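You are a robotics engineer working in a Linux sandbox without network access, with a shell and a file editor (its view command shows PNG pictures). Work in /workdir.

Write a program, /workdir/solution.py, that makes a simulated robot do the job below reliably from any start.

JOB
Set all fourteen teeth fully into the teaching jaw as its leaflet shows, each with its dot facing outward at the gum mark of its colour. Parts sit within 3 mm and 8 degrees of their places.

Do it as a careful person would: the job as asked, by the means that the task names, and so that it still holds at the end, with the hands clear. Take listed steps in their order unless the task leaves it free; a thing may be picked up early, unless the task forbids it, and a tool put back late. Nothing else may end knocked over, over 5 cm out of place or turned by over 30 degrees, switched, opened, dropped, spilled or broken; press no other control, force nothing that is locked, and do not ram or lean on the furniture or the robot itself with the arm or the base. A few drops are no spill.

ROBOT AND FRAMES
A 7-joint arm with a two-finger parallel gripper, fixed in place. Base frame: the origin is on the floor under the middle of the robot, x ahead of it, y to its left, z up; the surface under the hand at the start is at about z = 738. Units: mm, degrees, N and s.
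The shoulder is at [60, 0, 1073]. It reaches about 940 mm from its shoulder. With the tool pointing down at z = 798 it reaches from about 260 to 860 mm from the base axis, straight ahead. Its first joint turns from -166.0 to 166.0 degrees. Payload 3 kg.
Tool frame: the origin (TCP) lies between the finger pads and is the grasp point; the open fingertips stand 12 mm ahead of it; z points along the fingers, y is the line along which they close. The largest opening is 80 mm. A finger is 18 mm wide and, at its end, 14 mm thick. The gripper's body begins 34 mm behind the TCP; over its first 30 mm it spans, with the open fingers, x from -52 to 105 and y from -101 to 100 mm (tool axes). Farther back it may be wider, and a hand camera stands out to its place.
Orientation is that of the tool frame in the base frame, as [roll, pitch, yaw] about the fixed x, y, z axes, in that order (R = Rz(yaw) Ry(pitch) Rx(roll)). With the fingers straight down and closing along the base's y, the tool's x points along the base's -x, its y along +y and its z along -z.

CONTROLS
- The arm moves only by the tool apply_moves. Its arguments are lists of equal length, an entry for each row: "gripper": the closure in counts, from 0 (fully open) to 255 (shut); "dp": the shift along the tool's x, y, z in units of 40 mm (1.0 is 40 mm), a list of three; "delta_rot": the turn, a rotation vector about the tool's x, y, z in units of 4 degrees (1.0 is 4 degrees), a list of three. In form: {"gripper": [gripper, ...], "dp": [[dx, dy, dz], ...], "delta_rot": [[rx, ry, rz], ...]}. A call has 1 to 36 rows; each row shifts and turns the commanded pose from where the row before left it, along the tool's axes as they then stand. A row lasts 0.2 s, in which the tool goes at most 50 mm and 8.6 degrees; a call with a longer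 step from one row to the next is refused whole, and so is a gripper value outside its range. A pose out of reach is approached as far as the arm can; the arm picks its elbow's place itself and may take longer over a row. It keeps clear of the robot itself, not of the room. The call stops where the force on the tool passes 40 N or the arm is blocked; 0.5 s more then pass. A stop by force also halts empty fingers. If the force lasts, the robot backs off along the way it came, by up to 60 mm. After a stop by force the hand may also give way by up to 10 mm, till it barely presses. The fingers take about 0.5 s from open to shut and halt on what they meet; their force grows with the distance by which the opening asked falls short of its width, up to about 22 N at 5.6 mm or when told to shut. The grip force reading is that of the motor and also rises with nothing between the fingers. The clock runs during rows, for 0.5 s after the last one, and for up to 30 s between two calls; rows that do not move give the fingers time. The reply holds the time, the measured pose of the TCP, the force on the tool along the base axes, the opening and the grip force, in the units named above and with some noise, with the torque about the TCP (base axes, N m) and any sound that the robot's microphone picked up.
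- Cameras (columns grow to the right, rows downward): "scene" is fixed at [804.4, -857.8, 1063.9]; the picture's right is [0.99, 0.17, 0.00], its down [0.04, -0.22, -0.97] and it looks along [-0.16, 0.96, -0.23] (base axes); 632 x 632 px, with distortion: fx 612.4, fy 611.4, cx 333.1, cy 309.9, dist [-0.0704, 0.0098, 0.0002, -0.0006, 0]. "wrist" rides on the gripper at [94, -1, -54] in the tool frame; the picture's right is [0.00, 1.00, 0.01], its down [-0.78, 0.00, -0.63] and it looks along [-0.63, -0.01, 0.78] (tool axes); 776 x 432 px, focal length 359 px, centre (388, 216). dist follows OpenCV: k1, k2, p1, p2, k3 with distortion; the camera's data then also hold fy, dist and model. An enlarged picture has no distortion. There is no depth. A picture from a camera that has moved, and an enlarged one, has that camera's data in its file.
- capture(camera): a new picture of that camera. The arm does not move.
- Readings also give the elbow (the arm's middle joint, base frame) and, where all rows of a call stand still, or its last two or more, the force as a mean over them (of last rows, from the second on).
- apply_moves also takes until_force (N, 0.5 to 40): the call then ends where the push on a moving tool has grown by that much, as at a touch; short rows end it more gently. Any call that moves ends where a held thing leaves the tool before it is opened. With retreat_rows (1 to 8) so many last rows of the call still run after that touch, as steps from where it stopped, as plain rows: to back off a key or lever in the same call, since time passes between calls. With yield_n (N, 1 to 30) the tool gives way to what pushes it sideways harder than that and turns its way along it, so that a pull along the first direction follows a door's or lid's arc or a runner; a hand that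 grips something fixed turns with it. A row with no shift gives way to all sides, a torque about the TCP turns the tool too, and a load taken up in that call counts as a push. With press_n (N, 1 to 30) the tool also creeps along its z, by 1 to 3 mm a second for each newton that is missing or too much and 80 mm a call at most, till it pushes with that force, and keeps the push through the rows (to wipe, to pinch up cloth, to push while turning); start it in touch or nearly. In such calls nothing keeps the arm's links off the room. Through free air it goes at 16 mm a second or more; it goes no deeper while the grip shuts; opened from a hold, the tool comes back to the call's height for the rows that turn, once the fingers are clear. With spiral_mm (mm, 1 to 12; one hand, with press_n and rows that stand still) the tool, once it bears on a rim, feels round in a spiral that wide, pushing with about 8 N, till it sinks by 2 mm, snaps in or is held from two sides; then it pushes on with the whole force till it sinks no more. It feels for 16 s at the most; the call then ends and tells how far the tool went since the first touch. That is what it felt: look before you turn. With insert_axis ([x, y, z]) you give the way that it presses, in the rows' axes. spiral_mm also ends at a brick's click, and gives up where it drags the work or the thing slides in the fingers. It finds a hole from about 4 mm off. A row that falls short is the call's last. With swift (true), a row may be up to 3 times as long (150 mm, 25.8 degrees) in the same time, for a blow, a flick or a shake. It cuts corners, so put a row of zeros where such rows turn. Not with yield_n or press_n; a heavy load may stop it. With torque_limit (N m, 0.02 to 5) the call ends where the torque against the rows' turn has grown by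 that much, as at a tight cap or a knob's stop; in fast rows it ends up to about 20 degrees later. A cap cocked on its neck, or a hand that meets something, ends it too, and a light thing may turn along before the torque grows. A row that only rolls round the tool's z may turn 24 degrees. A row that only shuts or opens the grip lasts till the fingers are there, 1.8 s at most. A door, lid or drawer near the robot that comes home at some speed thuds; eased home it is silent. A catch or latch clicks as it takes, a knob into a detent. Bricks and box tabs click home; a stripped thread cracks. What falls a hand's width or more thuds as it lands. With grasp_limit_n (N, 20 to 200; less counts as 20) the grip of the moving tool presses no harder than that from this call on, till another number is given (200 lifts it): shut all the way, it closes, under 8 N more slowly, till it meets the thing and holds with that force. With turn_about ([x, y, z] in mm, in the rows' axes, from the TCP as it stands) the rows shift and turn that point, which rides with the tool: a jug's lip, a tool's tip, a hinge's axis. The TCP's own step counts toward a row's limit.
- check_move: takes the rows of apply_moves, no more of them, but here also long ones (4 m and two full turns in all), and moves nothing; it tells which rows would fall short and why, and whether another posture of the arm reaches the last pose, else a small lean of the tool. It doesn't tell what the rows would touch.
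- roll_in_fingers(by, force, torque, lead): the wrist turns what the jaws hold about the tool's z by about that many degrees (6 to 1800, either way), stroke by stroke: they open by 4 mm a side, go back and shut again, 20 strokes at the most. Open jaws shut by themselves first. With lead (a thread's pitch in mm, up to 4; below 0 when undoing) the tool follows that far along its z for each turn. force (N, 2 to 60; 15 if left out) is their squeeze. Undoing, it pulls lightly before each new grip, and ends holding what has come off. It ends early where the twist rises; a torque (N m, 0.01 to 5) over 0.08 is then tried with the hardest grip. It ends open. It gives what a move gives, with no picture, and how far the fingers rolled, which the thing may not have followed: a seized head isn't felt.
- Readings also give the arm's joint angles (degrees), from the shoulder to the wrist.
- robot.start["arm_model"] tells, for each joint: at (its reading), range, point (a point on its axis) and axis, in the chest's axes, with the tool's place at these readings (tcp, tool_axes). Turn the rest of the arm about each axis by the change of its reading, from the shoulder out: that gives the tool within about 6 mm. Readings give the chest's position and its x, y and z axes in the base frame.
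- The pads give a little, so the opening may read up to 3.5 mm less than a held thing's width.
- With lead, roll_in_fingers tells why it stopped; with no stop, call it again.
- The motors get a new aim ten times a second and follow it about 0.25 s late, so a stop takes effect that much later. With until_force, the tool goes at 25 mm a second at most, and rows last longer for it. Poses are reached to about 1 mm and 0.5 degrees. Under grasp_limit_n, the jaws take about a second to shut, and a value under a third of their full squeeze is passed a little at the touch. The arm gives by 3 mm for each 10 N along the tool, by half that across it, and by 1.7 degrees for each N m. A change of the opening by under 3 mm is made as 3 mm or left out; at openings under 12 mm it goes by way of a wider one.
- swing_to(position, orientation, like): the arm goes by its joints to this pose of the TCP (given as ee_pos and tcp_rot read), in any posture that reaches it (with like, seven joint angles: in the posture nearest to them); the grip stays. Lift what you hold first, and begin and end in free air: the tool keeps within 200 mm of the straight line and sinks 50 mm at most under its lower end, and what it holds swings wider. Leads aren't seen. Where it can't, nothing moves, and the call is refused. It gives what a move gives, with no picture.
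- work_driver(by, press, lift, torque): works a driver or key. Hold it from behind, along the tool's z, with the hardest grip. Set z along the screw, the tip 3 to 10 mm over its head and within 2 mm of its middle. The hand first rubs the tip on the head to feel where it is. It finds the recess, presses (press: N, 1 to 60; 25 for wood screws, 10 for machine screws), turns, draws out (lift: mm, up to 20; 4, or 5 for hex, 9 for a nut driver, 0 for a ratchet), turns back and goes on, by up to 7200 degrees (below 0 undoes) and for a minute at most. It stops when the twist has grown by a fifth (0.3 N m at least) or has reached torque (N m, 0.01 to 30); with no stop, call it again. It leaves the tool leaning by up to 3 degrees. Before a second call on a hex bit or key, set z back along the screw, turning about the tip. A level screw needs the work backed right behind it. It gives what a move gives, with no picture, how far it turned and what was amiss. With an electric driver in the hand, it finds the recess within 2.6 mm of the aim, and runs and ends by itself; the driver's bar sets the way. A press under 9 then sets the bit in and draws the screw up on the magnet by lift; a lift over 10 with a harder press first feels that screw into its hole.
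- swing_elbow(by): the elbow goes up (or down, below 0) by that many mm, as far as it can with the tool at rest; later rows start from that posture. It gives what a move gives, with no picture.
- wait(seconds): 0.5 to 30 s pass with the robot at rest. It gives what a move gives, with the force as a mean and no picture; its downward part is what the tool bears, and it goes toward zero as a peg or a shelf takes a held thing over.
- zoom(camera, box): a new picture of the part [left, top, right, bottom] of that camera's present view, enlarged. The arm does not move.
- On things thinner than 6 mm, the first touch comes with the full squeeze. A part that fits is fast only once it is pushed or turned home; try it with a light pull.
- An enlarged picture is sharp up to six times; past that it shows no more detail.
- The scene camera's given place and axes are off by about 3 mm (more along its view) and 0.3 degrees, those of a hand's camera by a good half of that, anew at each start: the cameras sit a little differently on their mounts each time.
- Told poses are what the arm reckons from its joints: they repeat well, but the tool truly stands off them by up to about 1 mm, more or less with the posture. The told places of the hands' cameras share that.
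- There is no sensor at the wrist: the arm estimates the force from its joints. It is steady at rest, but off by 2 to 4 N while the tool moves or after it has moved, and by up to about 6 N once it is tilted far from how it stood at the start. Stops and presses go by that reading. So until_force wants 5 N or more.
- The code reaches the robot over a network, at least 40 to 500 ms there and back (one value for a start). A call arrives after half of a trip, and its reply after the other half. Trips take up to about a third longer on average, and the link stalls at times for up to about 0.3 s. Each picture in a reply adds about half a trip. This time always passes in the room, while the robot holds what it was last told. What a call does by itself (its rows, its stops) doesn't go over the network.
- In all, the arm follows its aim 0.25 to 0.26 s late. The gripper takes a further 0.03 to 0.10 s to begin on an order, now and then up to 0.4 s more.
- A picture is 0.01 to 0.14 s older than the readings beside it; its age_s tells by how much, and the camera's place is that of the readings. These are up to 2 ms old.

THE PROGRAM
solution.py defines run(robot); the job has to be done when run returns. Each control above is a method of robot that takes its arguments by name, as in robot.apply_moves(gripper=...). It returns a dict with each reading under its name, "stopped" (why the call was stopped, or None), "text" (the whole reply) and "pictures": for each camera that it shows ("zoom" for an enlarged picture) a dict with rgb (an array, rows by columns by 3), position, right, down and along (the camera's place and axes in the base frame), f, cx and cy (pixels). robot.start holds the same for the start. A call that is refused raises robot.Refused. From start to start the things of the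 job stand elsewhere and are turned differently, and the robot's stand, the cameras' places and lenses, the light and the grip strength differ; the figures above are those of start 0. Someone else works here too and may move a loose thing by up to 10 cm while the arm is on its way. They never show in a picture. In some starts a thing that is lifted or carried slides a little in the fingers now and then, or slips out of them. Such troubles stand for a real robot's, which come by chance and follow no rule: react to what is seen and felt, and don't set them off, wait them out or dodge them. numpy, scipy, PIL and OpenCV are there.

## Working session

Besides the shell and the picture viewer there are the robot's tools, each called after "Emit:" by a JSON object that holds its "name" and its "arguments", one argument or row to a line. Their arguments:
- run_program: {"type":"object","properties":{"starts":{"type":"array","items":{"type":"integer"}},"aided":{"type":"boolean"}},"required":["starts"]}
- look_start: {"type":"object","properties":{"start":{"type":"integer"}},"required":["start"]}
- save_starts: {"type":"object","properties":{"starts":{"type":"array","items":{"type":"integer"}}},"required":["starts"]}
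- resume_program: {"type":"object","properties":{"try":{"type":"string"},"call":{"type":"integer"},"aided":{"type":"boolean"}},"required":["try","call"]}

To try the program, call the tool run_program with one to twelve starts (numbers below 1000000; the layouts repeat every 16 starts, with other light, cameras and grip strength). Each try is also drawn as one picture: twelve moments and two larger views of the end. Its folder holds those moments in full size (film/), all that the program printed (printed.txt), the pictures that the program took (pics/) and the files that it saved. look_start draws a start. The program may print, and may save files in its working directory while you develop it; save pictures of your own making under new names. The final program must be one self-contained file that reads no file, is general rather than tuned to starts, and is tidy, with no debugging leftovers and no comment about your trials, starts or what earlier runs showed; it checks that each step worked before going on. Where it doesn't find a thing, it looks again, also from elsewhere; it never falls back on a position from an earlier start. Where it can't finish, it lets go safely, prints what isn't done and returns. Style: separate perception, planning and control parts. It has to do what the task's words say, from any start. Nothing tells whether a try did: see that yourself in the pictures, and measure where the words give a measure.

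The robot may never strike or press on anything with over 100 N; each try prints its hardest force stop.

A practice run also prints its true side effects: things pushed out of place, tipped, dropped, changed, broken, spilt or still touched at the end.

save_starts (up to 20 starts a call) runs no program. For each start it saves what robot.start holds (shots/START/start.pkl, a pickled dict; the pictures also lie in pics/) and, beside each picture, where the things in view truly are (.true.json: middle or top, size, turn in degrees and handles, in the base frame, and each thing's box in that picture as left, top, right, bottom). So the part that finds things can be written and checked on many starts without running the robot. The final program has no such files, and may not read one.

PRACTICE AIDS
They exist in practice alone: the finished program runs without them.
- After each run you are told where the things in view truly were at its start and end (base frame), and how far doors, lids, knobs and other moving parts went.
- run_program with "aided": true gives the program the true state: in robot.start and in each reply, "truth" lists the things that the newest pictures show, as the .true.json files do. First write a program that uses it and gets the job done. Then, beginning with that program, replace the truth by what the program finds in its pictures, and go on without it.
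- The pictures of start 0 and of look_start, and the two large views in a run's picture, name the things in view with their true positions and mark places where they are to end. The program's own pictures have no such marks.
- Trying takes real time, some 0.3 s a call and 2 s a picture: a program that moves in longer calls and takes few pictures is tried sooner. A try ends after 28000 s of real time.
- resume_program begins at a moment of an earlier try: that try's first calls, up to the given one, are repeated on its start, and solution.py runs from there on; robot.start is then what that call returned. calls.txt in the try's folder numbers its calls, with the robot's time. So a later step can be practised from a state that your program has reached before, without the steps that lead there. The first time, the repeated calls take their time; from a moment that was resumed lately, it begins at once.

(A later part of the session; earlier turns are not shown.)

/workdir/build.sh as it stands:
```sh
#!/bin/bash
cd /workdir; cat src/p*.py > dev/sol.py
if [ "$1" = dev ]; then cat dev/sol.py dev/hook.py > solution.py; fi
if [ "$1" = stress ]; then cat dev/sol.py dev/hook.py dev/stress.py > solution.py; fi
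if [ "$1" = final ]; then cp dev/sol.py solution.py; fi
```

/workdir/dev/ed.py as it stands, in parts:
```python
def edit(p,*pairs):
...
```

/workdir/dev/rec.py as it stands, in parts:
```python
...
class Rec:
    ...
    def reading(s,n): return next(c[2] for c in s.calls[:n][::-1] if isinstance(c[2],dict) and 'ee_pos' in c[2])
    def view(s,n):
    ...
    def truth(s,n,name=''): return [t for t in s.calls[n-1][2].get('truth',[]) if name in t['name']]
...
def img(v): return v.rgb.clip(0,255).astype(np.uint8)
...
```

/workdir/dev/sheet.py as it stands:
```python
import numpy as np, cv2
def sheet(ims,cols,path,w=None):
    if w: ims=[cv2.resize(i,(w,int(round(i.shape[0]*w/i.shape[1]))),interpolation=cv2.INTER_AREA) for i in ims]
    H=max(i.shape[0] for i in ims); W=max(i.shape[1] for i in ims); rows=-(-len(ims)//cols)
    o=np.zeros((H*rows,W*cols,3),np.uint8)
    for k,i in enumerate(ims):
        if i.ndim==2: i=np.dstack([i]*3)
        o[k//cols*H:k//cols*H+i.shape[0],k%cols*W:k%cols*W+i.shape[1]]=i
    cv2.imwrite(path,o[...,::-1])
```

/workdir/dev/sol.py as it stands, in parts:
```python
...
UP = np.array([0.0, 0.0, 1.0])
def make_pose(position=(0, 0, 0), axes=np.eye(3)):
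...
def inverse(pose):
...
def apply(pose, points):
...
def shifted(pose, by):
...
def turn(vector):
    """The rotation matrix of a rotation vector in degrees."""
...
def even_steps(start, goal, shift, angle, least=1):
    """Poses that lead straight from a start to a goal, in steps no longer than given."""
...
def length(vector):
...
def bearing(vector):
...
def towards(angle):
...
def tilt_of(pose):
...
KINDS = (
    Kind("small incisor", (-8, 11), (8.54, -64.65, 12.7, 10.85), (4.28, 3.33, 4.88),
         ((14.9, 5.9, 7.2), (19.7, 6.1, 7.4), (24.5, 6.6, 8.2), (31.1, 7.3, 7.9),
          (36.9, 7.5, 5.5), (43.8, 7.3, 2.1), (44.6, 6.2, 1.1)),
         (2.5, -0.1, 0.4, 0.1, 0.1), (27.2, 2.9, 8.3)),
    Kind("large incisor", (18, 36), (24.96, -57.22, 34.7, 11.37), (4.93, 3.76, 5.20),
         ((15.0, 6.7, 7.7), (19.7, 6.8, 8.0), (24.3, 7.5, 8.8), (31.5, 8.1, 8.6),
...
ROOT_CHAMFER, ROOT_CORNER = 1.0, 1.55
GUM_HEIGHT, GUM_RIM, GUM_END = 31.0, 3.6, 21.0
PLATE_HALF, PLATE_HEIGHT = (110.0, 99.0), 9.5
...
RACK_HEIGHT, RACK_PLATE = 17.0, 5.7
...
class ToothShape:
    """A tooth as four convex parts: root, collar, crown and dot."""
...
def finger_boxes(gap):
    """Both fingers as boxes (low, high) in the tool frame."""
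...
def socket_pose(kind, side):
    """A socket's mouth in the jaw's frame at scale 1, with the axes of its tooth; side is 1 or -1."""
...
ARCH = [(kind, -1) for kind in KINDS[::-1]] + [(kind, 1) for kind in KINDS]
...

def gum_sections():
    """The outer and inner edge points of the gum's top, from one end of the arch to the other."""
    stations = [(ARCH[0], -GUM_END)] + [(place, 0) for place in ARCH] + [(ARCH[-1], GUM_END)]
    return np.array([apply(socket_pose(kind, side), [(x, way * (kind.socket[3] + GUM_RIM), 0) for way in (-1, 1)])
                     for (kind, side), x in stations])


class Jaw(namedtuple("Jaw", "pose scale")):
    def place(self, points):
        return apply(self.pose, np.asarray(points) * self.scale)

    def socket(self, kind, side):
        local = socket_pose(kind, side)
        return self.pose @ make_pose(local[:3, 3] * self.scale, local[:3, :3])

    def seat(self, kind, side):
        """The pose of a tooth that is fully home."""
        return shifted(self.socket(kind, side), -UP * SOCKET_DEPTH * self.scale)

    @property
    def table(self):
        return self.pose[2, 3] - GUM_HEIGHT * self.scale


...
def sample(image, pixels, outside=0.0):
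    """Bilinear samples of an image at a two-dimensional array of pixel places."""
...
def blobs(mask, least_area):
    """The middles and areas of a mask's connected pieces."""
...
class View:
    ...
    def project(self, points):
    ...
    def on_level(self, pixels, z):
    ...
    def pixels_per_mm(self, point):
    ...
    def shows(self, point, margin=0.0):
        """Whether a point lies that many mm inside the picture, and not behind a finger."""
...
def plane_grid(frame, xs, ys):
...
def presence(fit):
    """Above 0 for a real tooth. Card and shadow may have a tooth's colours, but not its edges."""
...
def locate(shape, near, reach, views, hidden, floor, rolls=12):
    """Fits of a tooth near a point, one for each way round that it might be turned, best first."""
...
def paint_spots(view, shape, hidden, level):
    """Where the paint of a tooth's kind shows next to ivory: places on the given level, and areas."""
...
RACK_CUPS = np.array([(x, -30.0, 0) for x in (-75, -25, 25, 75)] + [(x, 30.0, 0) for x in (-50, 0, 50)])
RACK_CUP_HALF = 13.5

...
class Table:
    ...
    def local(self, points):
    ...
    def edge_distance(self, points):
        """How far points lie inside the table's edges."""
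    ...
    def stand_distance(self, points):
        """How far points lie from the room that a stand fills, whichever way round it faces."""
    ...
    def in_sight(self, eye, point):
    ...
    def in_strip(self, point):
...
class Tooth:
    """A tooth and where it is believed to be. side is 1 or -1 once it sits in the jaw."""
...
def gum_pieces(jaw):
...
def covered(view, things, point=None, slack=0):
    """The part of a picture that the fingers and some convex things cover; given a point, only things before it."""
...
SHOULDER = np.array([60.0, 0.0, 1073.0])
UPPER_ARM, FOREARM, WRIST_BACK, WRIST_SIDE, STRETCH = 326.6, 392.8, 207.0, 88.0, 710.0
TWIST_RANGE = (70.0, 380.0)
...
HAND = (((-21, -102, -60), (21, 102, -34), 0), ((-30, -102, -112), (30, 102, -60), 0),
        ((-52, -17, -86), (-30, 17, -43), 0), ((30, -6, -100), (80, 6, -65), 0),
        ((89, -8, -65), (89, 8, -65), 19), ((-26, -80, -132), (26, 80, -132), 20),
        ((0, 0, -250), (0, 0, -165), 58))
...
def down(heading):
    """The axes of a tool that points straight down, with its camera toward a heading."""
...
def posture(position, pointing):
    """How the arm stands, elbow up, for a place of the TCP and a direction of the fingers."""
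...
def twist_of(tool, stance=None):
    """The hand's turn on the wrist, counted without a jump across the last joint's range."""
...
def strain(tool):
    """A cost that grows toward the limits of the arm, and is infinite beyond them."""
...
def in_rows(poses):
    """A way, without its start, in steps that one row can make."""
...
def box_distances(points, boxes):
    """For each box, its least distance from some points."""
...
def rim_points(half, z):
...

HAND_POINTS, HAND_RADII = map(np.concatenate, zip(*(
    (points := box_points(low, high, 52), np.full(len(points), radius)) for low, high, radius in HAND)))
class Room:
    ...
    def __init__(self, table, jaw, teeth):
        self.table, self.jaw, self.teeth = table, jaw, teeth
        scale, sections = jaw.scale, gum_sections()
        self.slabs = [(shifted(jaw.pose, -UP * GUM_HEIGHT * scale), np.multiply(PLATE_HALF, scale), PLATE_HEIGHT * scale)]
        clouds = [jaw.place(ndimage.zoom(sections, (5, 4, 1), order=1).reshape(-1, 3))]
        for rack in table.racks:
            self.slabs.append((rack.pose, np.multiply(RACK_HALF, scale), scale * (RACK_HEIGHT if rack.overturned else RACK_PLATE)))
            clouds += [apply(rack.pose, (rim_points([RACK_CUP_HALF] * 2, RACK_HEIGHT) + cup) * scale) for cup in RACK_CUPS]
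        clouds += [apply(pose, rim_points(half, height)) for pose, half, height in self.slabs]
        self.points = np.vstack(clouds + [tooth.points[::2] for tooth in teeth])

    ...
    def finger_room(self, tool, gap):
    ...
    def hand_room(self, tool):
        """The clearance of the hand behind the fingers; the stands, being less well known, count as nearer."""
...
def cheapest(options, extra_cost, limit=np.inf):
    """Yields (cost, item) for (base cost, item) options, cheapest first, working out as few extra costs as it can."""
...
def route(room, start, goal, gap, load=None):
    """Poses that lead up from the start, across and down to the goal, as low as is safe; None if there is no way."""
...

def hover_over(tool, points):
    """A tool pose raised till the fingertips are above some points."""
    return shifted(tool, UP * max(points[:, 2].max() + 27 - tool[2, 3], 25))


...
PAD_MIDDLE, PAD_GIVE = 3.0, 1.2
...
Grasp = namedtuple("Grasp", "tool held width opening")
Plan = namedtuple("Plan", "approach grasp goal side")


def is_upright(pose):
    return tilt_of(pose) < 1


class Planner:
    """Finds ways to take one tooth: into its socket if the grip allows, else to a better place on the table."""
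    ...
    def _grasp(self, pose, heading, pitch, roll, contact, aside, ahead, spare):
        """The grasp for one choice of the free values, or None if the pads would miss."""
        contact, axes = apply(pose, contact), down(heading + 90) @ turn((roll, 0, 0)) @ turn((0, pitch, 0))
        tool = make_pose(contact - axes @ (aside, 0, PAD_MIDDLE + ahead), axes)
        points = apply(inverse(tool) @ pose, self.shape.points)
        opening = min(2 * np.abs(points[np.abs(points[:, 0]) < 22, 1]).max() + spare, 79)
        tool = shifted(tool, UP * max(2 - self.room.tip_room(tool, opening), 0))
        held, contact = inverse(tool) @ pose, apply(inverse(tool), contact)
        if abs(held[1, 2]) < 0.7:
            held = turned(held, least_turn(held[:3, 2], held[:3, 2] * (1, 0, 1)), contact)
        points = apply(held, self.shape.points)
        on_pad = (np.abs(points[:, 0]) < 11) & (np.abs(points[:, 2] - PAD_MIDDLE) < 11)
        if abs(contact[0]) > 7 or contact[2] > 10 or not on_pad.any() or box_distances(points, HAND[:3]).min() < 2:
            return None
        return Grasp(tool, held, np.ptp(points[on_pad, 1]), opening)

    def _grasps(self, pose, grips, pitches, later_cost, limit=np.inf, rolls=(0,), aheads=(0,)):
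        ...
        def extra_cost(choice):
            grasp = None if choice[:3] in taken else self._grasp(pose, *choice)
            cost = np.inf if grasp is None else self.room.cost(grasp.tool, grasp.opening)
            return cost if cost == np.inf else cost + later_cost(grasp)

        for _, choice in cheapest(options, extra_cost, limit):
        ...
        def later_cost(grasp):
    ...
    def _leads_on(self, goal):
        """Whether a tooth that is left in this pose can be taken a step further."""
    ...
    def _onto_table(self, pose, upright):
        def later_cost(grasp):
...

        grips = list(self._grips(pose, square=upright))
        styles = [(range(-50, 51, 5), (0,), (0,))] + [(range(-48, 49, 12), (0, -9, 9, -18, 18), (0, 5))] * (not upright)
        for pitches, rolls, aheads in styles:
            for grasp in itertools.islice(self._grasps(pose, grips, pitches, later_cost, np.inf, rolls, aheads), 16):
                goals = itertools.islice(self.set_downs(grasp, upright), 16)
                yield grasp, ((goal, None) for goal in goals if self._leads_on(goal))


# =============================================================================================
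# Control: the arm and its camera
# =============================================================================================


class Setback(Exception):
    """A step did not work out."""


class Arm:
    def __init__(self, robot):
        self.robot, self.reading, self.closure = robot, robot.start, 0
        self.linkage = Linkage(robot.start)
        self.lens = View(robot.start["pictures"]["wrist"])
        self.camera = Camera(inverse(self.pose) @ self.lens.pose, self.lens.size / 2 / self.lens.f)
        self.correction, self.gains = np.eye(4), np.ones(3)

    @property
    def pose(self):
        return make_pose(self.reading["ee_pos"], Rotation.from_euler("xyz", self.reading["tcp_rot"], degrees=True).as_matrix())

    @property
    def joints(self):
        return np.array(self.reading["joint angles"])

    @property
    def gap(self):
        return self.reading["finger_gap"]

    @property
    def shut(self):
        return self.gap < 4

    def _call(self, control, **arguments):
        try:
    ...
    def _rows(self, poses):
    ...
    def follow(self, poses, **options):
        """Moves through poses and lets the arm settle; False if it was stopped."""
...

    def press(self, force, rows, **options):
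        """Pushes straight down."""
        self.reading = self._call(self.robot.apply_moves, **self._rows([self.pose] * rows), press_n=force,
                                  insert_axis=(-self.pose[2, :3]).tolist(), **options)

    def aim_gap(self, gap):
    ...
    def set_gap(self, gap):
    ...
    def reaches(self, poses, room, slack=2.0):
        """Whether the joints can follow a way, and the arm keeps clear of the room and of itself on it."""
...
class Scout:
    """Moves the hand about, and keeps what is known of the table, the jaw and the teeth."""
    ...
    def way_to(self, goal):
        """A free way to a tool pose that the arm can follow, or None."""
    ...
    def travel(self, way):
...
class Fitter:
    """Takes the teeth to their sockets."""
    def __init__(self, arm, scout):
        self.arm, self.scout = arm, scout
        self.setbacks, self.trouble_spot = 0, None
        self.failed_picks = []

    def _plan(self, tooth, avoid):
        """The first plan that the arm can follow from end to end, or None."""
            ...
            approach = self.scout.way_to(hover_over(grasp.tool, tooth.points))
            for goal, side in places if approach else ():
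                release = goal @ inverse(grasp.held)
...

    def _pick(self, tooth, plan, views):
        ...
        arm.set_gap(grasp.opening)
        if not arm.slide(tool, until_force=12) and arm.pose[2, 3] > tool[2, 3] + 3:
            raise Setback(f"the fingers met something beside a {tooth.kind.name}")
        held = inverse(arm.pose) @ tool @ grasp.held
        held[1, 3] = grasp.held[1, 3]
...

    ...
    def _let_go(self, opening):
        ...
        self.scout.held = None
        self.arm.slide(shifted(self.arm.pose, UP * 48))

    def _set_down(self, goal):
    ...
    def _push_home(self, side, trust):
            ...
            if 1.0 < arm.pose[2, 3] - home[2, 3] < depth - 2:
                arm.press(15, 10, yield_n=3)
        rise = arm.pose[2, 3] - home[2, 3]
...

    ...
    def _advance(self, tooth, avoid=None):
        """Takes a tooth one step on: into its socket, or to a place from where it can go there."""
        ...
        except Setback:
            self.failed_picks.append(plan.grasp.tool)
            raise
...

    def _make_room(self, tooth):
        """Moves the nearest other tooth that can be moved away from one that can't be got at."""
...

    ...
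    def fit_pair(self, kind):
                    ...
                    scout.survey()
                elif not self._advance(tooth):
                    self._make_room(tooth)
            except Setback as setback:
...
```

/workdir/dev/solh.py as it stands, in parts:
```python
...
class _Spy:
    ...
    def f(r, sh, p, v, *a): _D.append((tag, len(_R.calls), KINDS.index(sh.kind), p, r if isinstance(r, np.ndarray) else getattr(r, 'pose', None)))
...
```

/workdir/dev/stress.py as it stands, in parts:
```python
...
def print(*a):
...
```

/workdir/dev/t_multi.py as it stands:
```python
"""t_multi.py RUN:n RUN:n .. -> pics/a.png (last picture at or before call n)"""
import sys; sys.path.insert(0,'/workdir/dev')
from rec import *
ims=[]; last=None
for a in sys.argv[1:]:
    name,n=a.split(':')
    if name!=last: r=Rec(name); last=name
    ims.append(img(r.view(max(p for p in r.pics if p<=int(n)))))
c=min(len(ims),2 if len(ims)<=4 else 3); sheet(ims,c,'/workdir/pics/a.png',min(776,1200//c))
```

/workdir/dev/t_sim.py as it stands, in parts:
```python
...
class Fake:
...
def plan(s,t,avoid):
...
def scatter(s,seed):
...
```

```bash
cd /workdir && export OMP_NUM_THREADS=1 && cat > /tmp/e.py <<'E'
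import sys; sys.path.insert(0,'dev'); from ed import edit
edit('p1','(-8, 11)','(-9, 15)','(18, 36)','(20, 37)',
'GUM_HEIGHT, GUM_RIM, GUM_END = 31.0, 3.6, 21.0','GUM_HEIGHT, GUM_RIM, GUM_END, GUM_BULGE = 31.0, 3.6, 21.0, 2.5',
('def gum_sections():','class Jaw('),
'''def gum_sections(grown=0.0):
    """The outer and inner edge points of the gum's top, from one end of the arch to the other."""
    stations = [(ARCH[0], -GUM_END)] + [(place, 0) for place in ARCH] + [(ARCH[-1], GUM_END)]
    return np.array([apply(socket_pose(kind, side), [(x, way * (kind.socket[3] + GUM_RIM + grown), 0) for way in (-1, 1)])
                     for (kind, side), x in stations])


''')
edit('p5','RACK_CUP_HALF = 13.5','RACK_CUP_RADIUS = 12.5')
edit('p7',
'''HAND_POINTS, HAND_RADII =''','''def gum_points():
    top, flank = (ndimage.zoom(gum_sections(grown), (5, 4, 1), order=1) for grown in (0, GUM_BULGE))
    wall = np.vstack([flank[:, 0], flank[:, -1], flank[0], flank[-1]])
    return np.vstack([top.reshape(-1, 3)] + [wall - UP * depth for depth in (2, 9, 16)])


GUM_POINTS = gum_points()
CUP_POINTS = np.array([RACK_CUP_RADIUS * share * towards(angle) + UP * (RACK_HEIGHT - depth)
                       for share, depth, step in ((0.4, 0, 90), (1, 0, 30), (1, 6, 45)) for angle in range(0, 360, step)])
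HAND_POINTS, HAND_RADII =''',
'scale, sections = jaw.scale, gum_sections()','scale, clouds = jaw.scale, [jaw.place(GUM_POINTS)]',
'''        clouds = [jaw.place(ndimage.zoom(sections, (5, 4, 1), order=1).reshape(-1, 3))]
''','',
'(rim_points([RACK_CUP_HALF] * 2, RACK_HEIGHT) + cup) * scale','(CUP_POINTS + cup) * scale',
('def hover_over(tool, points):',None),
'''def hover_over(room, tool, rise):
    """A tool pose raised by at least so much, and till the fingers can open fully."""
    tool = shifted(tool, UP * rise)
    while min(room.finger_room(tool, gap) for gap in (0, 40, 80)) < 9:
        tool = shifted(tool, UP * 4)
    return tool


''')
edit('p8',
'''Plan = namedtuple("Plan", "approach grasp goal side")
''','''Plan = namedtuple("Plan", "approach grasp goal side")

# Ways to hold a tooth, from the soundest to the most makeshift: pitches, rolls, and how far out on the pads it sits.
STYLES = ((range(-50, 51, 5), (0,), (0,)), (range(-48, 49, 12), (0, -9, 9, -18, 18), (0, 5)), ((0, -8, 8), (0,), (8, 10, 12)))
''',
'''        if abs(contact[0]) > 7 or contact[2] > 10 or not on_pad.any() or box_distances(points, HAND[:3]).min() < 2:
            return None
''','''        if abs(contact[0]) > 7 or contact[2] > PAD_MIDDLE + max(ahead + 1, 7) or points[on_pad, 2].min(initial=12) > 8:
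            return None
        if box_distances(points, HAND[:3]).min() < 2:
            return None
''',
'''            return cost if cost == np.inf else cost + later_cost(grasp)
''','''            if cost == np.inf or any(self.room.finger_room(shifted(grasp.tool, UP * rise), grasp.opening) < 1 for rise in (14, 28)):
                return np.inf
            return cost + later_cost(grasp)
''',
'''        styles = [(range(-50, 51, 5), (0,), (0,))] + [(range(-48, 49, 12), (0, -9, 9, -18, 18), (0, 5))] * (not upright)
        for pitches, rolls, aheads in styles:''','''        for pitches, rolls, aheads in STYLES[:1] if upright else STYLES:''',
'''                yield grasp, ((goal, None) for goal in goals if self._leads_on(goal))
''','''                yield grasp, ((goal, None) for goal in goals if self._leads_on(goal))

    def _escapes(self, pose):
        """(cost, shift) of the few level moves that do most to bring a lying tooth into the open."""
        room, table, points = self.room, self.room.table, apply(pose, self.shape.points)
        things = cKDTree(room.points[room.points[:, 2] > points[:, 2].min() + 3, :2])

        def openness(shift):
            moved = points + shift
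            return min(things.query(moved[:, :2])[0].min(), table.stand_distance(moved).min() / 2, table.edge_distance(moved).min() / 3)

        escapes = []
        for heading, distance in itertools.product(range(0, 360, 15), (16, 28, 40)):
            course = [openness(towards(heading) * way) for way in range(0, distance + 1, 4)]
            if min(course) > min(course[0], 4) - 1 and course[-1] > course[0] + 3 and course[2] > min(course[0] + 0.5, 2):
                escapes.append((2 * max(24 - course[-1], 0) + distance / 4, towards(heading) * distance))
        return sorted(escapes, key=lambda escape: escape[0])[:12]

    def _presses(self, pose):
        """(cost, tool) of the ways to set the shut fingers on a lying tooth. The root, being flat, does not roll."""
        shape = self.shape
        body = apply(pose, np.vstack([shape.collar.points, shape.crown.points]))
        for cost, section in ((0, shape.root.points * (1, 1, 0) + UP * 7), (25, shape.points * (1, 1, 0) + UP * 29 * shape.scale)):
            section = apply(pose, section)
            contact = np.r_[section.mean(0)[:2], section[:, 2].max()]
            for heading, (pitch, x), y in itertools.product(range(0, 360, 15), PRESS_STYLES, (0, -9, 9)):
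                axes = down(bearing(pose[:3, 2]) + heading) @ turn((0, pitch, 0))
                tool = make_pose(contact - axes @ (x, y, 12), axes)
                if cost or box_distances(apply(inverse(tool), body), finger_boxes(0)).min() > 1:
                    yield cost + abs(pitch) / 4 + abs(y) / 2, tool

    def drags(self, pose):
        """Yields (tool, shift): where to press on a lying tooth that can't be gripped, and how to draw it clear."""
        presses = itertools.islice(cheapest(self._presses(pose), lambda tool: self.room.cost(tool, 0)), 40)
        options = [(cost + more, (tool, shift)) for (cost, tool), (more, shift) in itertools.product(presses, self._escapes(pose))]
        return (drag for _, drag in cheapest(options, lambda drag: max(self.room.cost(shifted(drag[0], drag[1] * t), 0) for t in (0.5, 1))))
''',
'''

def is_upright''','''
# Ways to press on a tooth: the pitch, and the x at which the fingertips bear on it.
PRESS_STYLES = ((0, -5), (0, 5), (25, -9), (-25, 9), (40, -9), (52, -9))


def is_upright''')
edit('p9',
'''    def press(self, force, rows, **options):
        """Pushes straight down."""
        self.reading = self._call(self.robot.apply_moves, **self._rows([self.pose] * rows), press_n=force,
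                                  insert_axis=(-self.pose[2, :3]).tolist(), **options)
''','''    def press(self, force, poses, **options):
        """Pushes straight down while it moves through some poses."""
        self.reading = self._call(self.robot.apply_moves, **self._rows(poses), press_n=force,
                                  insert_axis=(-self.pose[2, :3]).tolist(), **options)
''',
'arm.press(15, 10, yield_n=3)','arm.press(15, [arm.pose] * 10, yield_n=3)',
('''    def _plan(self, tooth, avoid):''','''            for goal, side in places'''),
'''    def _approach(self, tooth, tool):
        """A way to above a tool pose at a tooth; None if there is none, or if much the same pose has failed before."""
        if any(length(apply(failed - tool, HAND_POINTS)).max() < 40 for failed in self.failed_tools):
            return None
        return self.scout.way_to(hover_over(self.scout.room(), tool, max(tooth.points[:, 2].max() + 27 - tool[2, 3], 25)))

    def _plan(self, tooth, avoid):
        """The first plan that the arm can follow from end to end, or None."""
        room = self.scout.room(without=tooth)
        for grasp, places in Planner(room, tooth, avoid).options(tooth.pose):
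            approach = self._approach(tooth, grasp.tool)
''',
'self.failed_picks = []','self.failed_tools = []',
'self.failed_picks.append','self.failed_tools.append',
'''        if not arm.slide(tool, until_force=12) and arm.pose[2, 3] > tool[2, 3] + 3:
            raise Setback(f"the fingers met something beside a {tooth.kind.name}")
''','''        if not arm.slide(tool, until_force=12):
            depth = tooth.points[:, 2].max() - apply(arm.pose, UP * 12)[2]
            if arm.pose[2, 3] > tool[2, 3] + 3 and (is_upright(plan.goal) or depth < 5):
                raise Setback(f"the fingers met something beside a {tooth.kind.name}")
''',
'''        self.arm.slide(shifted(self.arm.pose, UP * 48))
''','''        self.arm.slide(hover_over(self.scout.room(), self.arm.pose, 48))
''',
'''    def _make_room(self, tooth):''','''    def _drag(self, tooth):
        """Draws a lying tooth into the open with the shut fingers; False if there is no way to."""
        arm, scout = self.arm, self.scout
        for tool, shift in itertools.islice(Planner(scout.room(without=tooth), tooth).drags(tooth.pose), 100):
            approach = self._approach(tooth, tool)
            if approach and arm.reaches(approach + [tool, shifted(tool, shift)], scout.room()):
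                self.failed_tools.append(tool)
                scout.travel(approach)
                arm.set_gap(0)
                if not arm.slide(shifted(tool, UP * 4), until_force=8) or not arm.slide(shifted(tool, -UP * 7), 1.5, until_force=6):
                    arm.press(7, [arm.pose] * 4 + even_steps(arm.pose, shifted(arm.pose, shift), 3, 1))
                    tooth.pose = shifted(tooth.pose, shift)
                self._let_go(0)
                return True
        return False

    def _make_room(self, tooth):''',
'''                elif not self._advance(tooth):
''','''                elif not self._advance(tooth) and not (tilt_of(tooth.pose) > 60 and self._drag(tooth)):
''')
E
python /tmp/e.py && ./build.sh && cat > dev/t_case.py <<'E'
"""t_case.py RUN:n .. : kinematic replay of planning for the tooth inspected last before call n"""
import sys; sys.path.insert(0,'/workdir/dev')
from rec import Rec
import rec,t_sim; from t_sim import *
def case(a):
    name,n=a.split(':'); n=int(n); f='/tmp/case_%s_%d.pkl'%(name,n)
    if not os.path.exists(f):
        r=Rec(name); fits=pickle.load(open(r.dir+'/fits.pkl','rb')); e=[f for f in fits if f[0]=='inspect' and f[1]<=n][-1]
        pickle.dump((r.table(),r.jaw,e,r.truth(max(p for p in r.pics if p<=e[1]),' tooth'),r.reading(e[1])['joint angles']),open(f,'wb'))
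    tb,jaw,e,tr,q=pickle.load(open(f,'rb'))
    R=Fake(); arm=Arm(R); R.q=np.array(q); arm.reading=R.r(); sc=Scout(arm); sc.table,sc.jaw=tb,jaw; LOG.clear()
    t=Tooth(ToothShape(KINDS[e[2]],jaw.scale),e[3]); sc.teeth=[t]
    for o in tr:
        k=[k for k in KINDS if k.name+' tooth'==o['name']]
        if k and length(t.middle-o['centre'])>8:
            sh=ToothShape(k[0],jaw.scale); ax=turn(UP*o['yaw'])@turn((o['tilt'],0,0)); x=Tooth(sh,make_pose(o['centre']-ax@sh.middle,ax)); sc.teeth.append(x)
            for s in (1,-1):
                if length(jaw.seat(k[0],s)[:3,3]-x.pose[:3,3])<4: x.side=s
    return R,sc,Fitter(arm,sc),t
_slide=Arm.slide
def slide(s,g,step=20,**k): return _slide(s,g,step,**k) and k.get('until_force')!=6
Arm.slide=slide
def press(s,f,poses,**k): LOG.append('DRAG %s pitch %.0f'%((poses[-1]-poses[0])[:2,3],np.degrees(np.arcsin(s.pose[2,0])))); s.follow(poses)
Arm.press=press
def solve(F,t):
    try:
        for n in range(7):
            if not F._advance(t) and not (tilt_of(t.pose)>60 and F._drag(t)): F._make_room(t)
            if t.side: return n+1
    except Setback as e: LOG.append(str(e))
    return 0
if __name__=='__main__':
  for a in sys.argv[1:]:
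    R,sc,F,t=case(a) if ':' in a else scatter(*map(int,a.split('/')))
    print(a,solve(F,t),*LOG[:3],sep='\n    ',flush=True)
E
(python dev/t_case.py 016_start2008:310 016_start2009:635 016_start2015:208 016_start2015:674 016_start2003:1291 0/14 3/4 > /tmp/c1 2>&1 & python dev/t_case.py 016_start2000:819 016_start2002:861 016_start2003:562 016_start2004:619 016_start2012:579 016_start2014:1138 9/10 9/14 12/7 > /tmp/c2 2>&1; wait; cat /tmp/c1 /tmp/c2 | cut -c1-150)
```

```text
016_start2008:310
    3
    small incisor [366. 383.] t85 h32 phi81 p+0 o+7 (41) -> [351. 324.] t85 p+0 (35) 7s
    small incisor [374. 317.] t85 h36 phi81 p-14 o+14 (4) -> [374. 317.] t0 p+70 (4) 1s
016_start2009:635
    4
    large incisor [578. 142.] t87 NONE 24s
    DRAG [ -7. -27.] pitch -0
    large incisor [570. 115.] t87 h24 phi72 p-5 o+7 (18) -> [570.   4.] t85 p-2 (35) 7s
016_start2015:208
    4
    small incisor [543. 253.] t87 NONE 19s
    DRAG [35. 20.] pitch 0
    small incisor [578. 273.] t87 h28 phi69 p+5 o+7 (23) -> [658. -58.] t85 p+2 (17) 4s
016_start2015:674
    3
    large incisor [694. 137.] t85 h28 phi80 p+0 o+14 (30) -> [755. 170.] t85 p+0 (17) 7s
    large incisor [731. 163.] t85 h35 phi80 p-20 o+14 (7) -> [731. 163.] t0 p+65 (3) 1s
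016_start2003:1291
    0
    large premolar [439. 623.] t83 NONE 14s
    there is no way to take the large premolar
0/14
    3
    large incisor [577. 143.] t85 NONE 16s
    DRAG [-14. -24.] pitch 0
    large incisor [563. 119.] t85 h32 phi90 p+45 o+14 (7) -> [684.  93.] t0 p-39 (8) 1s
3/4
    3
    canine [593. 281.] t85 h28 phi90 p+0 o+7 (51) -> [784.  -2.] t85 p+0 (21) 8s
    canine [756.   1.] t85 h28 phi90 p-20 o+14 (3) -> [756.   1.] t0 p+65 (4) 1s
016_start2000:819
    3
    small premolar [570. 140.] t84 h34 phi83 p-8 o+15 (13) -> [666. 100.] t85 p-9 (48) 26s
    small premolar [667.  78.] t85 h36 phi83 p-20 o+14 (11) -> [667.  78.] t0 p+65 (3) 1s
016_start2002:861
    4
    large premolar [280. 456.] t82 NONE 26s
    DRAG [ 0. 40.] pitch 0
    large premolar [280. 496.] t82 h24 phi67 p-11 o+18 (10) -> [426. 429.] t85 p-6 (26) 12s
016_start2003:562
    3
    small premolar [658. 258.] t83 h22 phi9 p-10 o+14 (37) -> [763.  25.] t85 p-9 (13) 5s
    small premolar [755.   1.] t85 h28 phi80 p-25 o+14 (19) -> [755.   1.] t0 p+60 (10) 0s
016_start2004:619
    3
    small premolar [736.  73.] t88 h21 phi69 p-10 o+7 (25) -> [562.  79.] t85 p-9 (36) 5s
    small premolar [584.  89.] t85 h35 phi20 p-20 o+14 (12) -> [610.  64.] t0 p+65 (11) 1s
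016_start2012:579
    3
    large incisor [665.  87.] t91 h22 phi82 p+0 o+7 (27) -> [757.  22.] t85 p+0 (27) 9s
    large incisor [748.  -1.] t85 h24 phi7 p-25 o+14 (6) -> [758. -43.] t0 p+60 (4) 1s
016_start2014:1138
    3
    large molar [714.  34.] t81 h20 phi89 p+0 o+23 (51) -> [535.  32.] t85 p+5 (46) 4s
    large molar [536.  54.] t85 h31 phi89 p+45 o+14 (3) -> [536.  54.] t0 p-40 (11) 1s
9/10
    3
    large incisor [532. 215.] t49 h40 phi69 p+0 o+27 (15) -> [570.  31.] t85 p+39 (17) 31s
    large incisor [556.   9.] t85 h32 phi69 p-25 o+14 (11) -> [515.  38.] t0 p+60 (14) 1s
9/14
    6
    large incisor [530. 243.] t85 NONE 18s
    DRAG [ 8. 14.] pitch 25
    large incisor [538. 257.] t85 NONE 17s
12/7
    0
    small premolar [715. 312.] t50 NONE 18s
    small molar [676. 337.] t64 NONE 20s
    there is no way to take the small premolar
```

```bash
cd /workdir && export OMP_NUM_THREADS=1
cat > /tmp/a.py <<'E'
import sys; sys.path.insert(0,'/workdir/dev')
from rec import *
from sol import *
ims=[]
for name in ('2003','2009','2002'):
    r=Rec('016_start'+name); T=r.table(); vs=[r.view(n) for n in r.pics[:1]+r.pics[2:6]]
    G=plane_grid(T.frame,np.arange(-560,40,1.0),np.arange(380,46,-1.0))
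    ims+=[img(vs[3]),sample(vs[3].rgb,vs[3].project(G)).clip(0,255).astype(np.uint8)]
    if name=='2003': print(T.local([439,623,746]),np.interp(T.local([439,623,746])[0],T.xs,T.feet))
sheet(ims,2,'pics/a.png',560)
E
python /tmp/a.py
```

```text
[-201.9  168.    13. ] 143.0
```

View /workdir/pics/a.png

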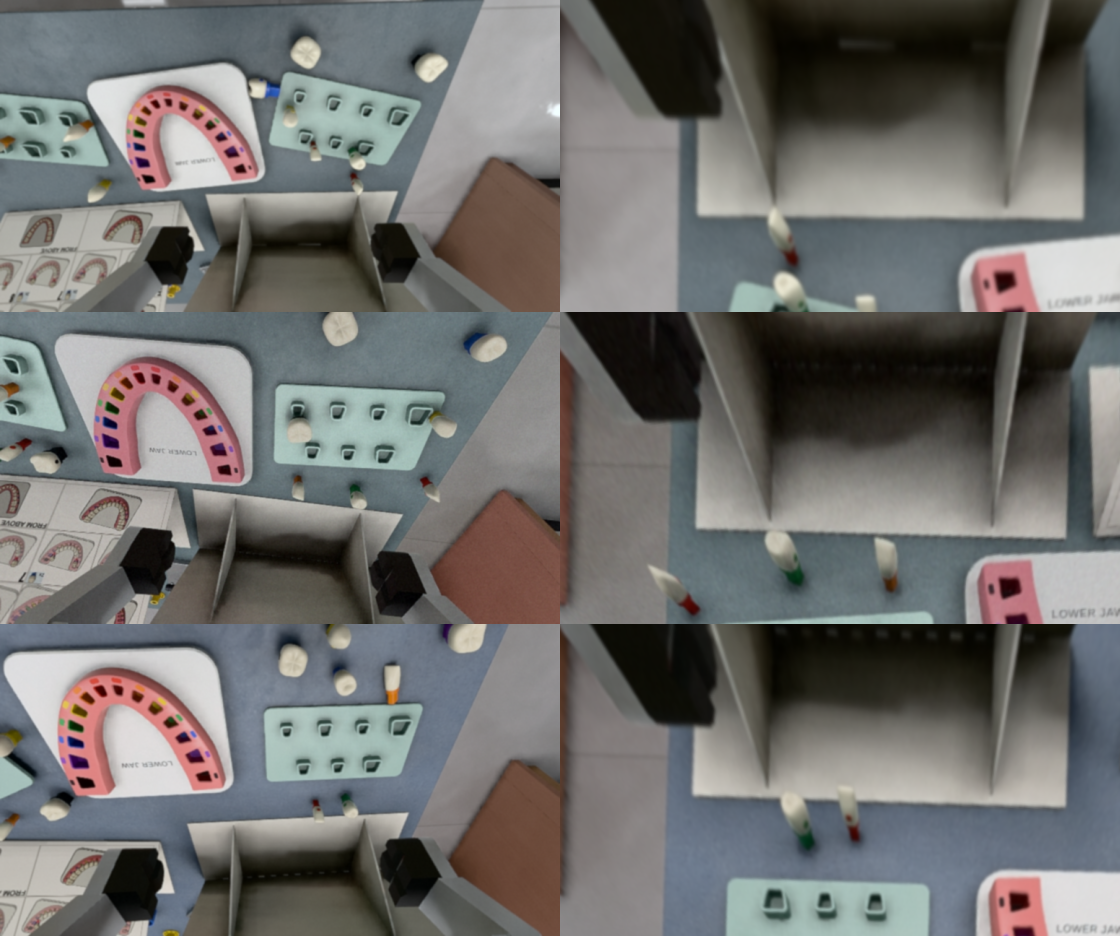

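```bash
cd /workdir && export OMP_NUM_THREADS=1 && cat > /tmp/e.py <<'E'
import sys; sys.path.insert(0,'dev'); from ed import edit
edit('p7',
('''    spare = np.array([(STRETCH''','''class Linkage'''),
'''    spare = np.array([(STRETCH - stance.stretch) / 30, (stance.stretch - 190) / 40, (stance.bend + 20) / 10,
                      (twist - TWIST_RANGE[0]) / 20, (TWIST_RANGE[1] - twist) / 20, (length(tool[:2, 3]) - 310) / 40])
    return np.inf if spare.min() < 0 else 15 * np.sum(np.maximum(1 - np.r_[spare, stance.bend / 25], 0) ** 2)


''')
edit('p8','(40, -9), (52, -9))','(40, -9), (52, -9), (62, -9))')
E
python /tmp/e.py && ./build.sh && python dev/t_case.py 016_start2003:1291 | cut -c1-150; python dev/t_why.py 12/7; python dev/t_multi.py 016_start2004:232 016_start2004:235 016_start2004:238 016_start2004:241
```

```text
016_start2003:1291
    0
    large premolar [439. 623.] t83 NONE 14s
    there is no way to take the large premolar
12/7 {'SHR': 729, 'SH': 130, 'HR': 2244, 'H': 163, 'miss': 842, 'HFR': 280, 'R': 2, 'SHFR': 92, 'HF': 18}
```

View /workdir/pics/a.png

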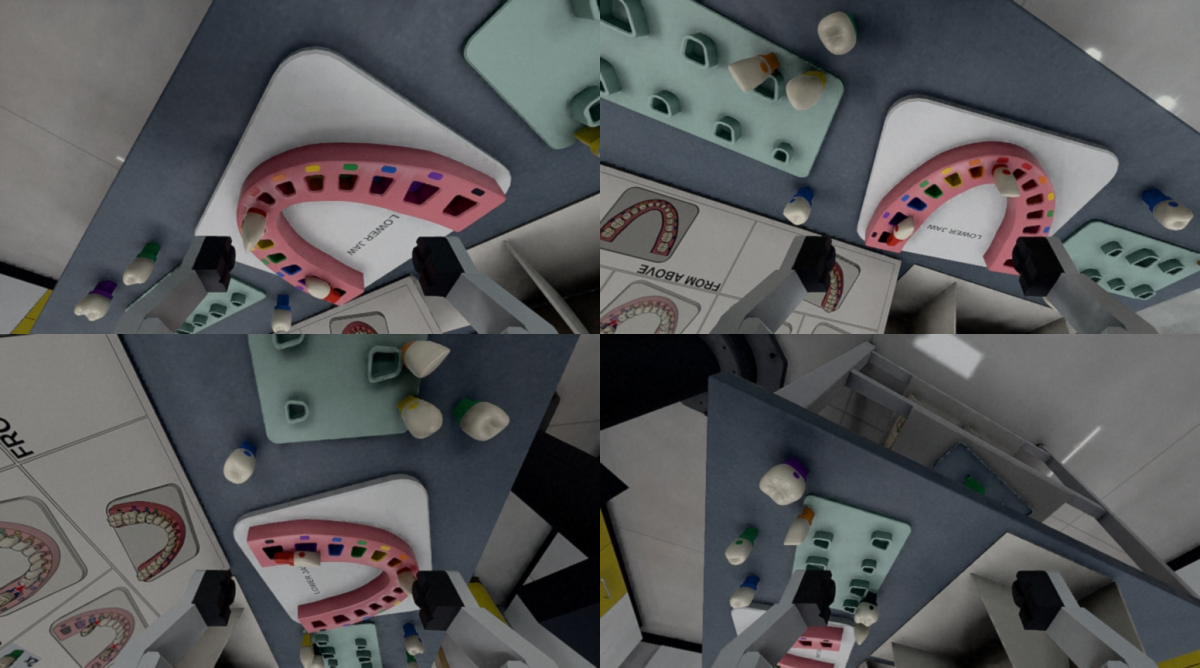

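```bash
cd /workdir && export OMP_NUM_THREADS=1 && cat > /tmp/e.py <<'E'
import sys; sys.path.insert(0,'dev'); from ed import edit
edit('p4','np.arange(-1.5, 36, 2.0)','np.arange(-1.5, 42, 2.0)')
edit('p6',
('def find_teeth(','    fits = []'),
'''def strays_on_gum(view, jaw, seated):
    """Where ivory shows over the gum that belongs to no seated tooth: places and areas."""
    zoom = view.pixels_per_mm(jaw.pose[:3, 3])
    known = cv2.dilate(covered(view, [tooth.points for tooth in seated]), np.ones((7, 7)))
    stray = np.uint8((view.ivory > 0.5) & (covered(view, gum_pieces(jaw)) > known))
    return [(view.on_level(pixel, jaw.pose[2, 3] + 8), area / zoom ** 2)
            for pixel, area in blobs(cv2.morphologyEx(stray, cv2.MORPH_OPEN, np.ones((5, 5))), 70 * zoom ** 2)]


def find_teeth(shape, views, table, jaw, seated):
    """The fits of what looks like loose teeth of one kind in some pictures."""
    things = gum_pieces(jaw) + [tooth.points for tooth in seated]
    spots = [(point, area) for view in views
             for point, area in paint_spots(view, shape, covered(view, things), table.z + 12) + strays_on_gum(view, jaw, seated)
             if table.in_strip(point) and table.in_sight(view.eye, point)]
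''',
'''            fits += locate(shape, place, 24, chosen, [covered(view, things, place) for view in chosen], table.z, 8)[:1]''',
'''            fits += locate(shape, place, 24, chosen, [covered(view, things, place) for view in chosen], table.z, 8)[:1]''',
'''        before = point is None or length((points.mean(0) - view.eye)[:2]) < length((point - view.eye)[:2])
''','''        before = point is None or (length((points.mean(0) - view.eye)[:2]) < length((point - view.eye)[:2])
                                   and points[:, 2].max() > point[2] - 4)
''')
E
python /tmp/e.py && ./build.sh && cat > /tmp/a.py <<'E'
import sys; sys.path.insert(0,'/workdir/dev')
from rec import *
from sol import *
def seated(r,n):
    o=[]
    for k,s in ARCH:
        t=Tooth(ToothShape(k,r.jaw.scale),r.jaw.seat(k,s)); t.side=s
        if any(length(t.middle-x['centre'])<3 for x in r.truth(n,k.name)): o.append(t)
    return o
r=Rec('016_start2004'); T=r.table(); ns=[n for n in r.pics if 222<n<236]; S=seated(r,ns[-1]); vs=[r.view(n) for n in ns]; print(ns,len(S))
for v in vs: print(strays_on_gum(v,r.jaw,S))
for k in KINDS:
    sh=ToothShape(k,r.jaw.scale); print(k.name,[(apply(f.pose,sh.middle),round(tilt_of(f.pose)),round(presence(f),2)) for f in find_teeth(sh,vs,T,r.jaw,S) if length(f.pose[:2,3]-(621,313))<45])
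for name in ('2004','2010','2011','2006'):
    r=Rec('016_start'+name); c=0; tot=0
    for n in r.pics[10::3]:
        v=r.view(n)
        if v.f<450 and v.shows(r.jaw.pose[:3,3]): tot+=1; c+=len(strays_on_gum(v,r.jaw,seated(r,n)))
    print(name,c,tot)
E
python /tmp/a.py
cat > /tmp/b.py <<'E'
import sys; sys.path.insert(0,'/workdir/dev')
from t_case import *
import collections
R,sc,F,t=case('016_start2003:1291'); room=sc.room(t); P=Planner(room,t)
print(sc.table.local(apply(t.pose,[UP*7,UP*32])),len(P._escapes(t.pose)))
C=collections.Counter((c//25,'S'*int(strain(T)==np.inf)+'H'*int(room.hand_room(T)<3)+'F'*int(room.finger_room(T,0)<1.2)) for c,T in P._presses(t.pose)); print(C)
D=list(itertools.islice(P.drags(t.pose),100)); print(len(D))
for T,s in D[::15]:
    h=hover_over(sc.room(),T,25); w=route(sc.room(),F.arm.pose,h,80); print(T[:3,2]*100,room.hand_room(T),room.hand_room(h),w and len(w),w and F.arm.reaches(w,room),w and F.arm.reaches(w,None))
E
python /tmp/b.py
```

```text
[225, 228, 231, 234] 1
[(array([602.1, 303.2, 790.8]), np.float64(272.5168261068964))]
[(array([602.4, 301.6, 790.8]), np.float64(280.0472877296818))]
[(array([606. , 303.7, 790.8]), np.float64(208.8369023171042))]
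[(array([601.4, 303.5, 790.8]), np.float64(284.0578041094032))]
small incisor [(array([607.5, 307.8, 789.9]), 86, np.float64(0.39))]
large incisor []
canine []
small premolar []
large premolar []
large molar []
small molar []
2004 45 52
2010 2 24
2011 4 26
2006 4 29
[[-210.  153.   10.]
 [-198.  174.   13.]] 12
Counter({(1.0, 'H'): 324, (1.0, 'SH'): 177, (0.0, 'H'): 143, (0.0, 'SH'): 82, (0.0, ''): 9, (1.0, ''): 3, (0.0, 'S'): 1})
84
[ 67.  42. -62.] 9.522320832635705 17.122320832635705 23 False False
[ 67.  42. -62.] 7.292718903088479 14.892718903088479 23 False False
[ 53.  58. -62.] 13.718211027994784 27.61782881228666 28 False False
[ 53.  58. -62.] 15.102042616674646 27.60053595224386 28 False False
[ 53.  58. -62.] 13.718211027994784 27.61782881228666 28 False False
[ 60.  65. -47.] 13.257235030510856 27.94138014663981 19 False False
```

```bash
cd /workdir && export OMP_NUM_THREADS=1 && cat >> /tmp/b.py <<'E'
T,s=D[0]; h=hover_over(sc.room(),T,25); w=route(sc.room(),F.arm.pose,h,80); q=F.arm.joints; L=F.arm.linkage; print(L.low,L.high,bearing(T[:3,3]-SHOULDER),bearing(T[:3,2]))
for i,p in enumerate(in_rows([F.arm.pose]+w+[T])):
    q=L.solve(q,p)
    if i%2: print(p[:3,3],q,round(posture(p[:3,3],p[:3,2]).bend),round(twist_of(p)))
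E
python /tmp/b.py | tail -18
```

```text
[ 60.  65. -47.] 13.257235030510856 27.94138014663981 19 False False
[-155.  -93. -155.   10. -123.  -24. -202.] [155.  93. 155. 170. 123. 170. 112.] 59.7244859929459 32.306966660100855
[423. 531. 828.] [ 44.  35.  13. 108. -15.  35. -19.] 46 208
[423. 531. 828.] [ 45.  34.  11. 112. -22.  27. -23.] 37 215
[423. 531. 828.] [ 48.  33.   7. 116. -32.  18. -25.] 28 222
[423. 531. 828.] [ 53.  33.   0. 117. -42.  12. -25.] 21 228
[423. 531. 828.] [ 57.  33.  -5. 117. -50.   8. -24.] 17 231
[423. 531. 828.] [ 63.  34. -13. 117. -60.   4. -22.] 13 235
[423. 531. 828.] [ 71.  36. -22. 115. -73.   0. -17.] 11 238
[423. 531. 828.] [ 81.  39. -33. 112. -90.  -4.  -5.] 9 242
[423. 531. 828.] [  82.   40.  -33.  108. -113.   -2.    6.] 9 246
[423. 531. 828.] [  83.   40.  -32.  107. -124.    2.    3.] 11 249
[423. 531. 828.] [  85.   40.  -32.  108. -131.    6.   -1.] 13 253
[423. 531. 828.] [  87.   40.  -33.  109. -136.   10.   -5.] 15 256
[421. 551. 828.] [  91.   43.  -37.  106. -134.    9.  -12.] 17 260
[417. 591. 828.] [  94.   50.  -41.   99. -121.    4.  -17.] 18 265
[419. 615. 828.] [  96.   54.  -45.   94. -110.   -0.  -23.] 18 268
[419. 615. 791.] [  93.   57.  -41.   92. -115.    3.  -18.] 19 263
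```

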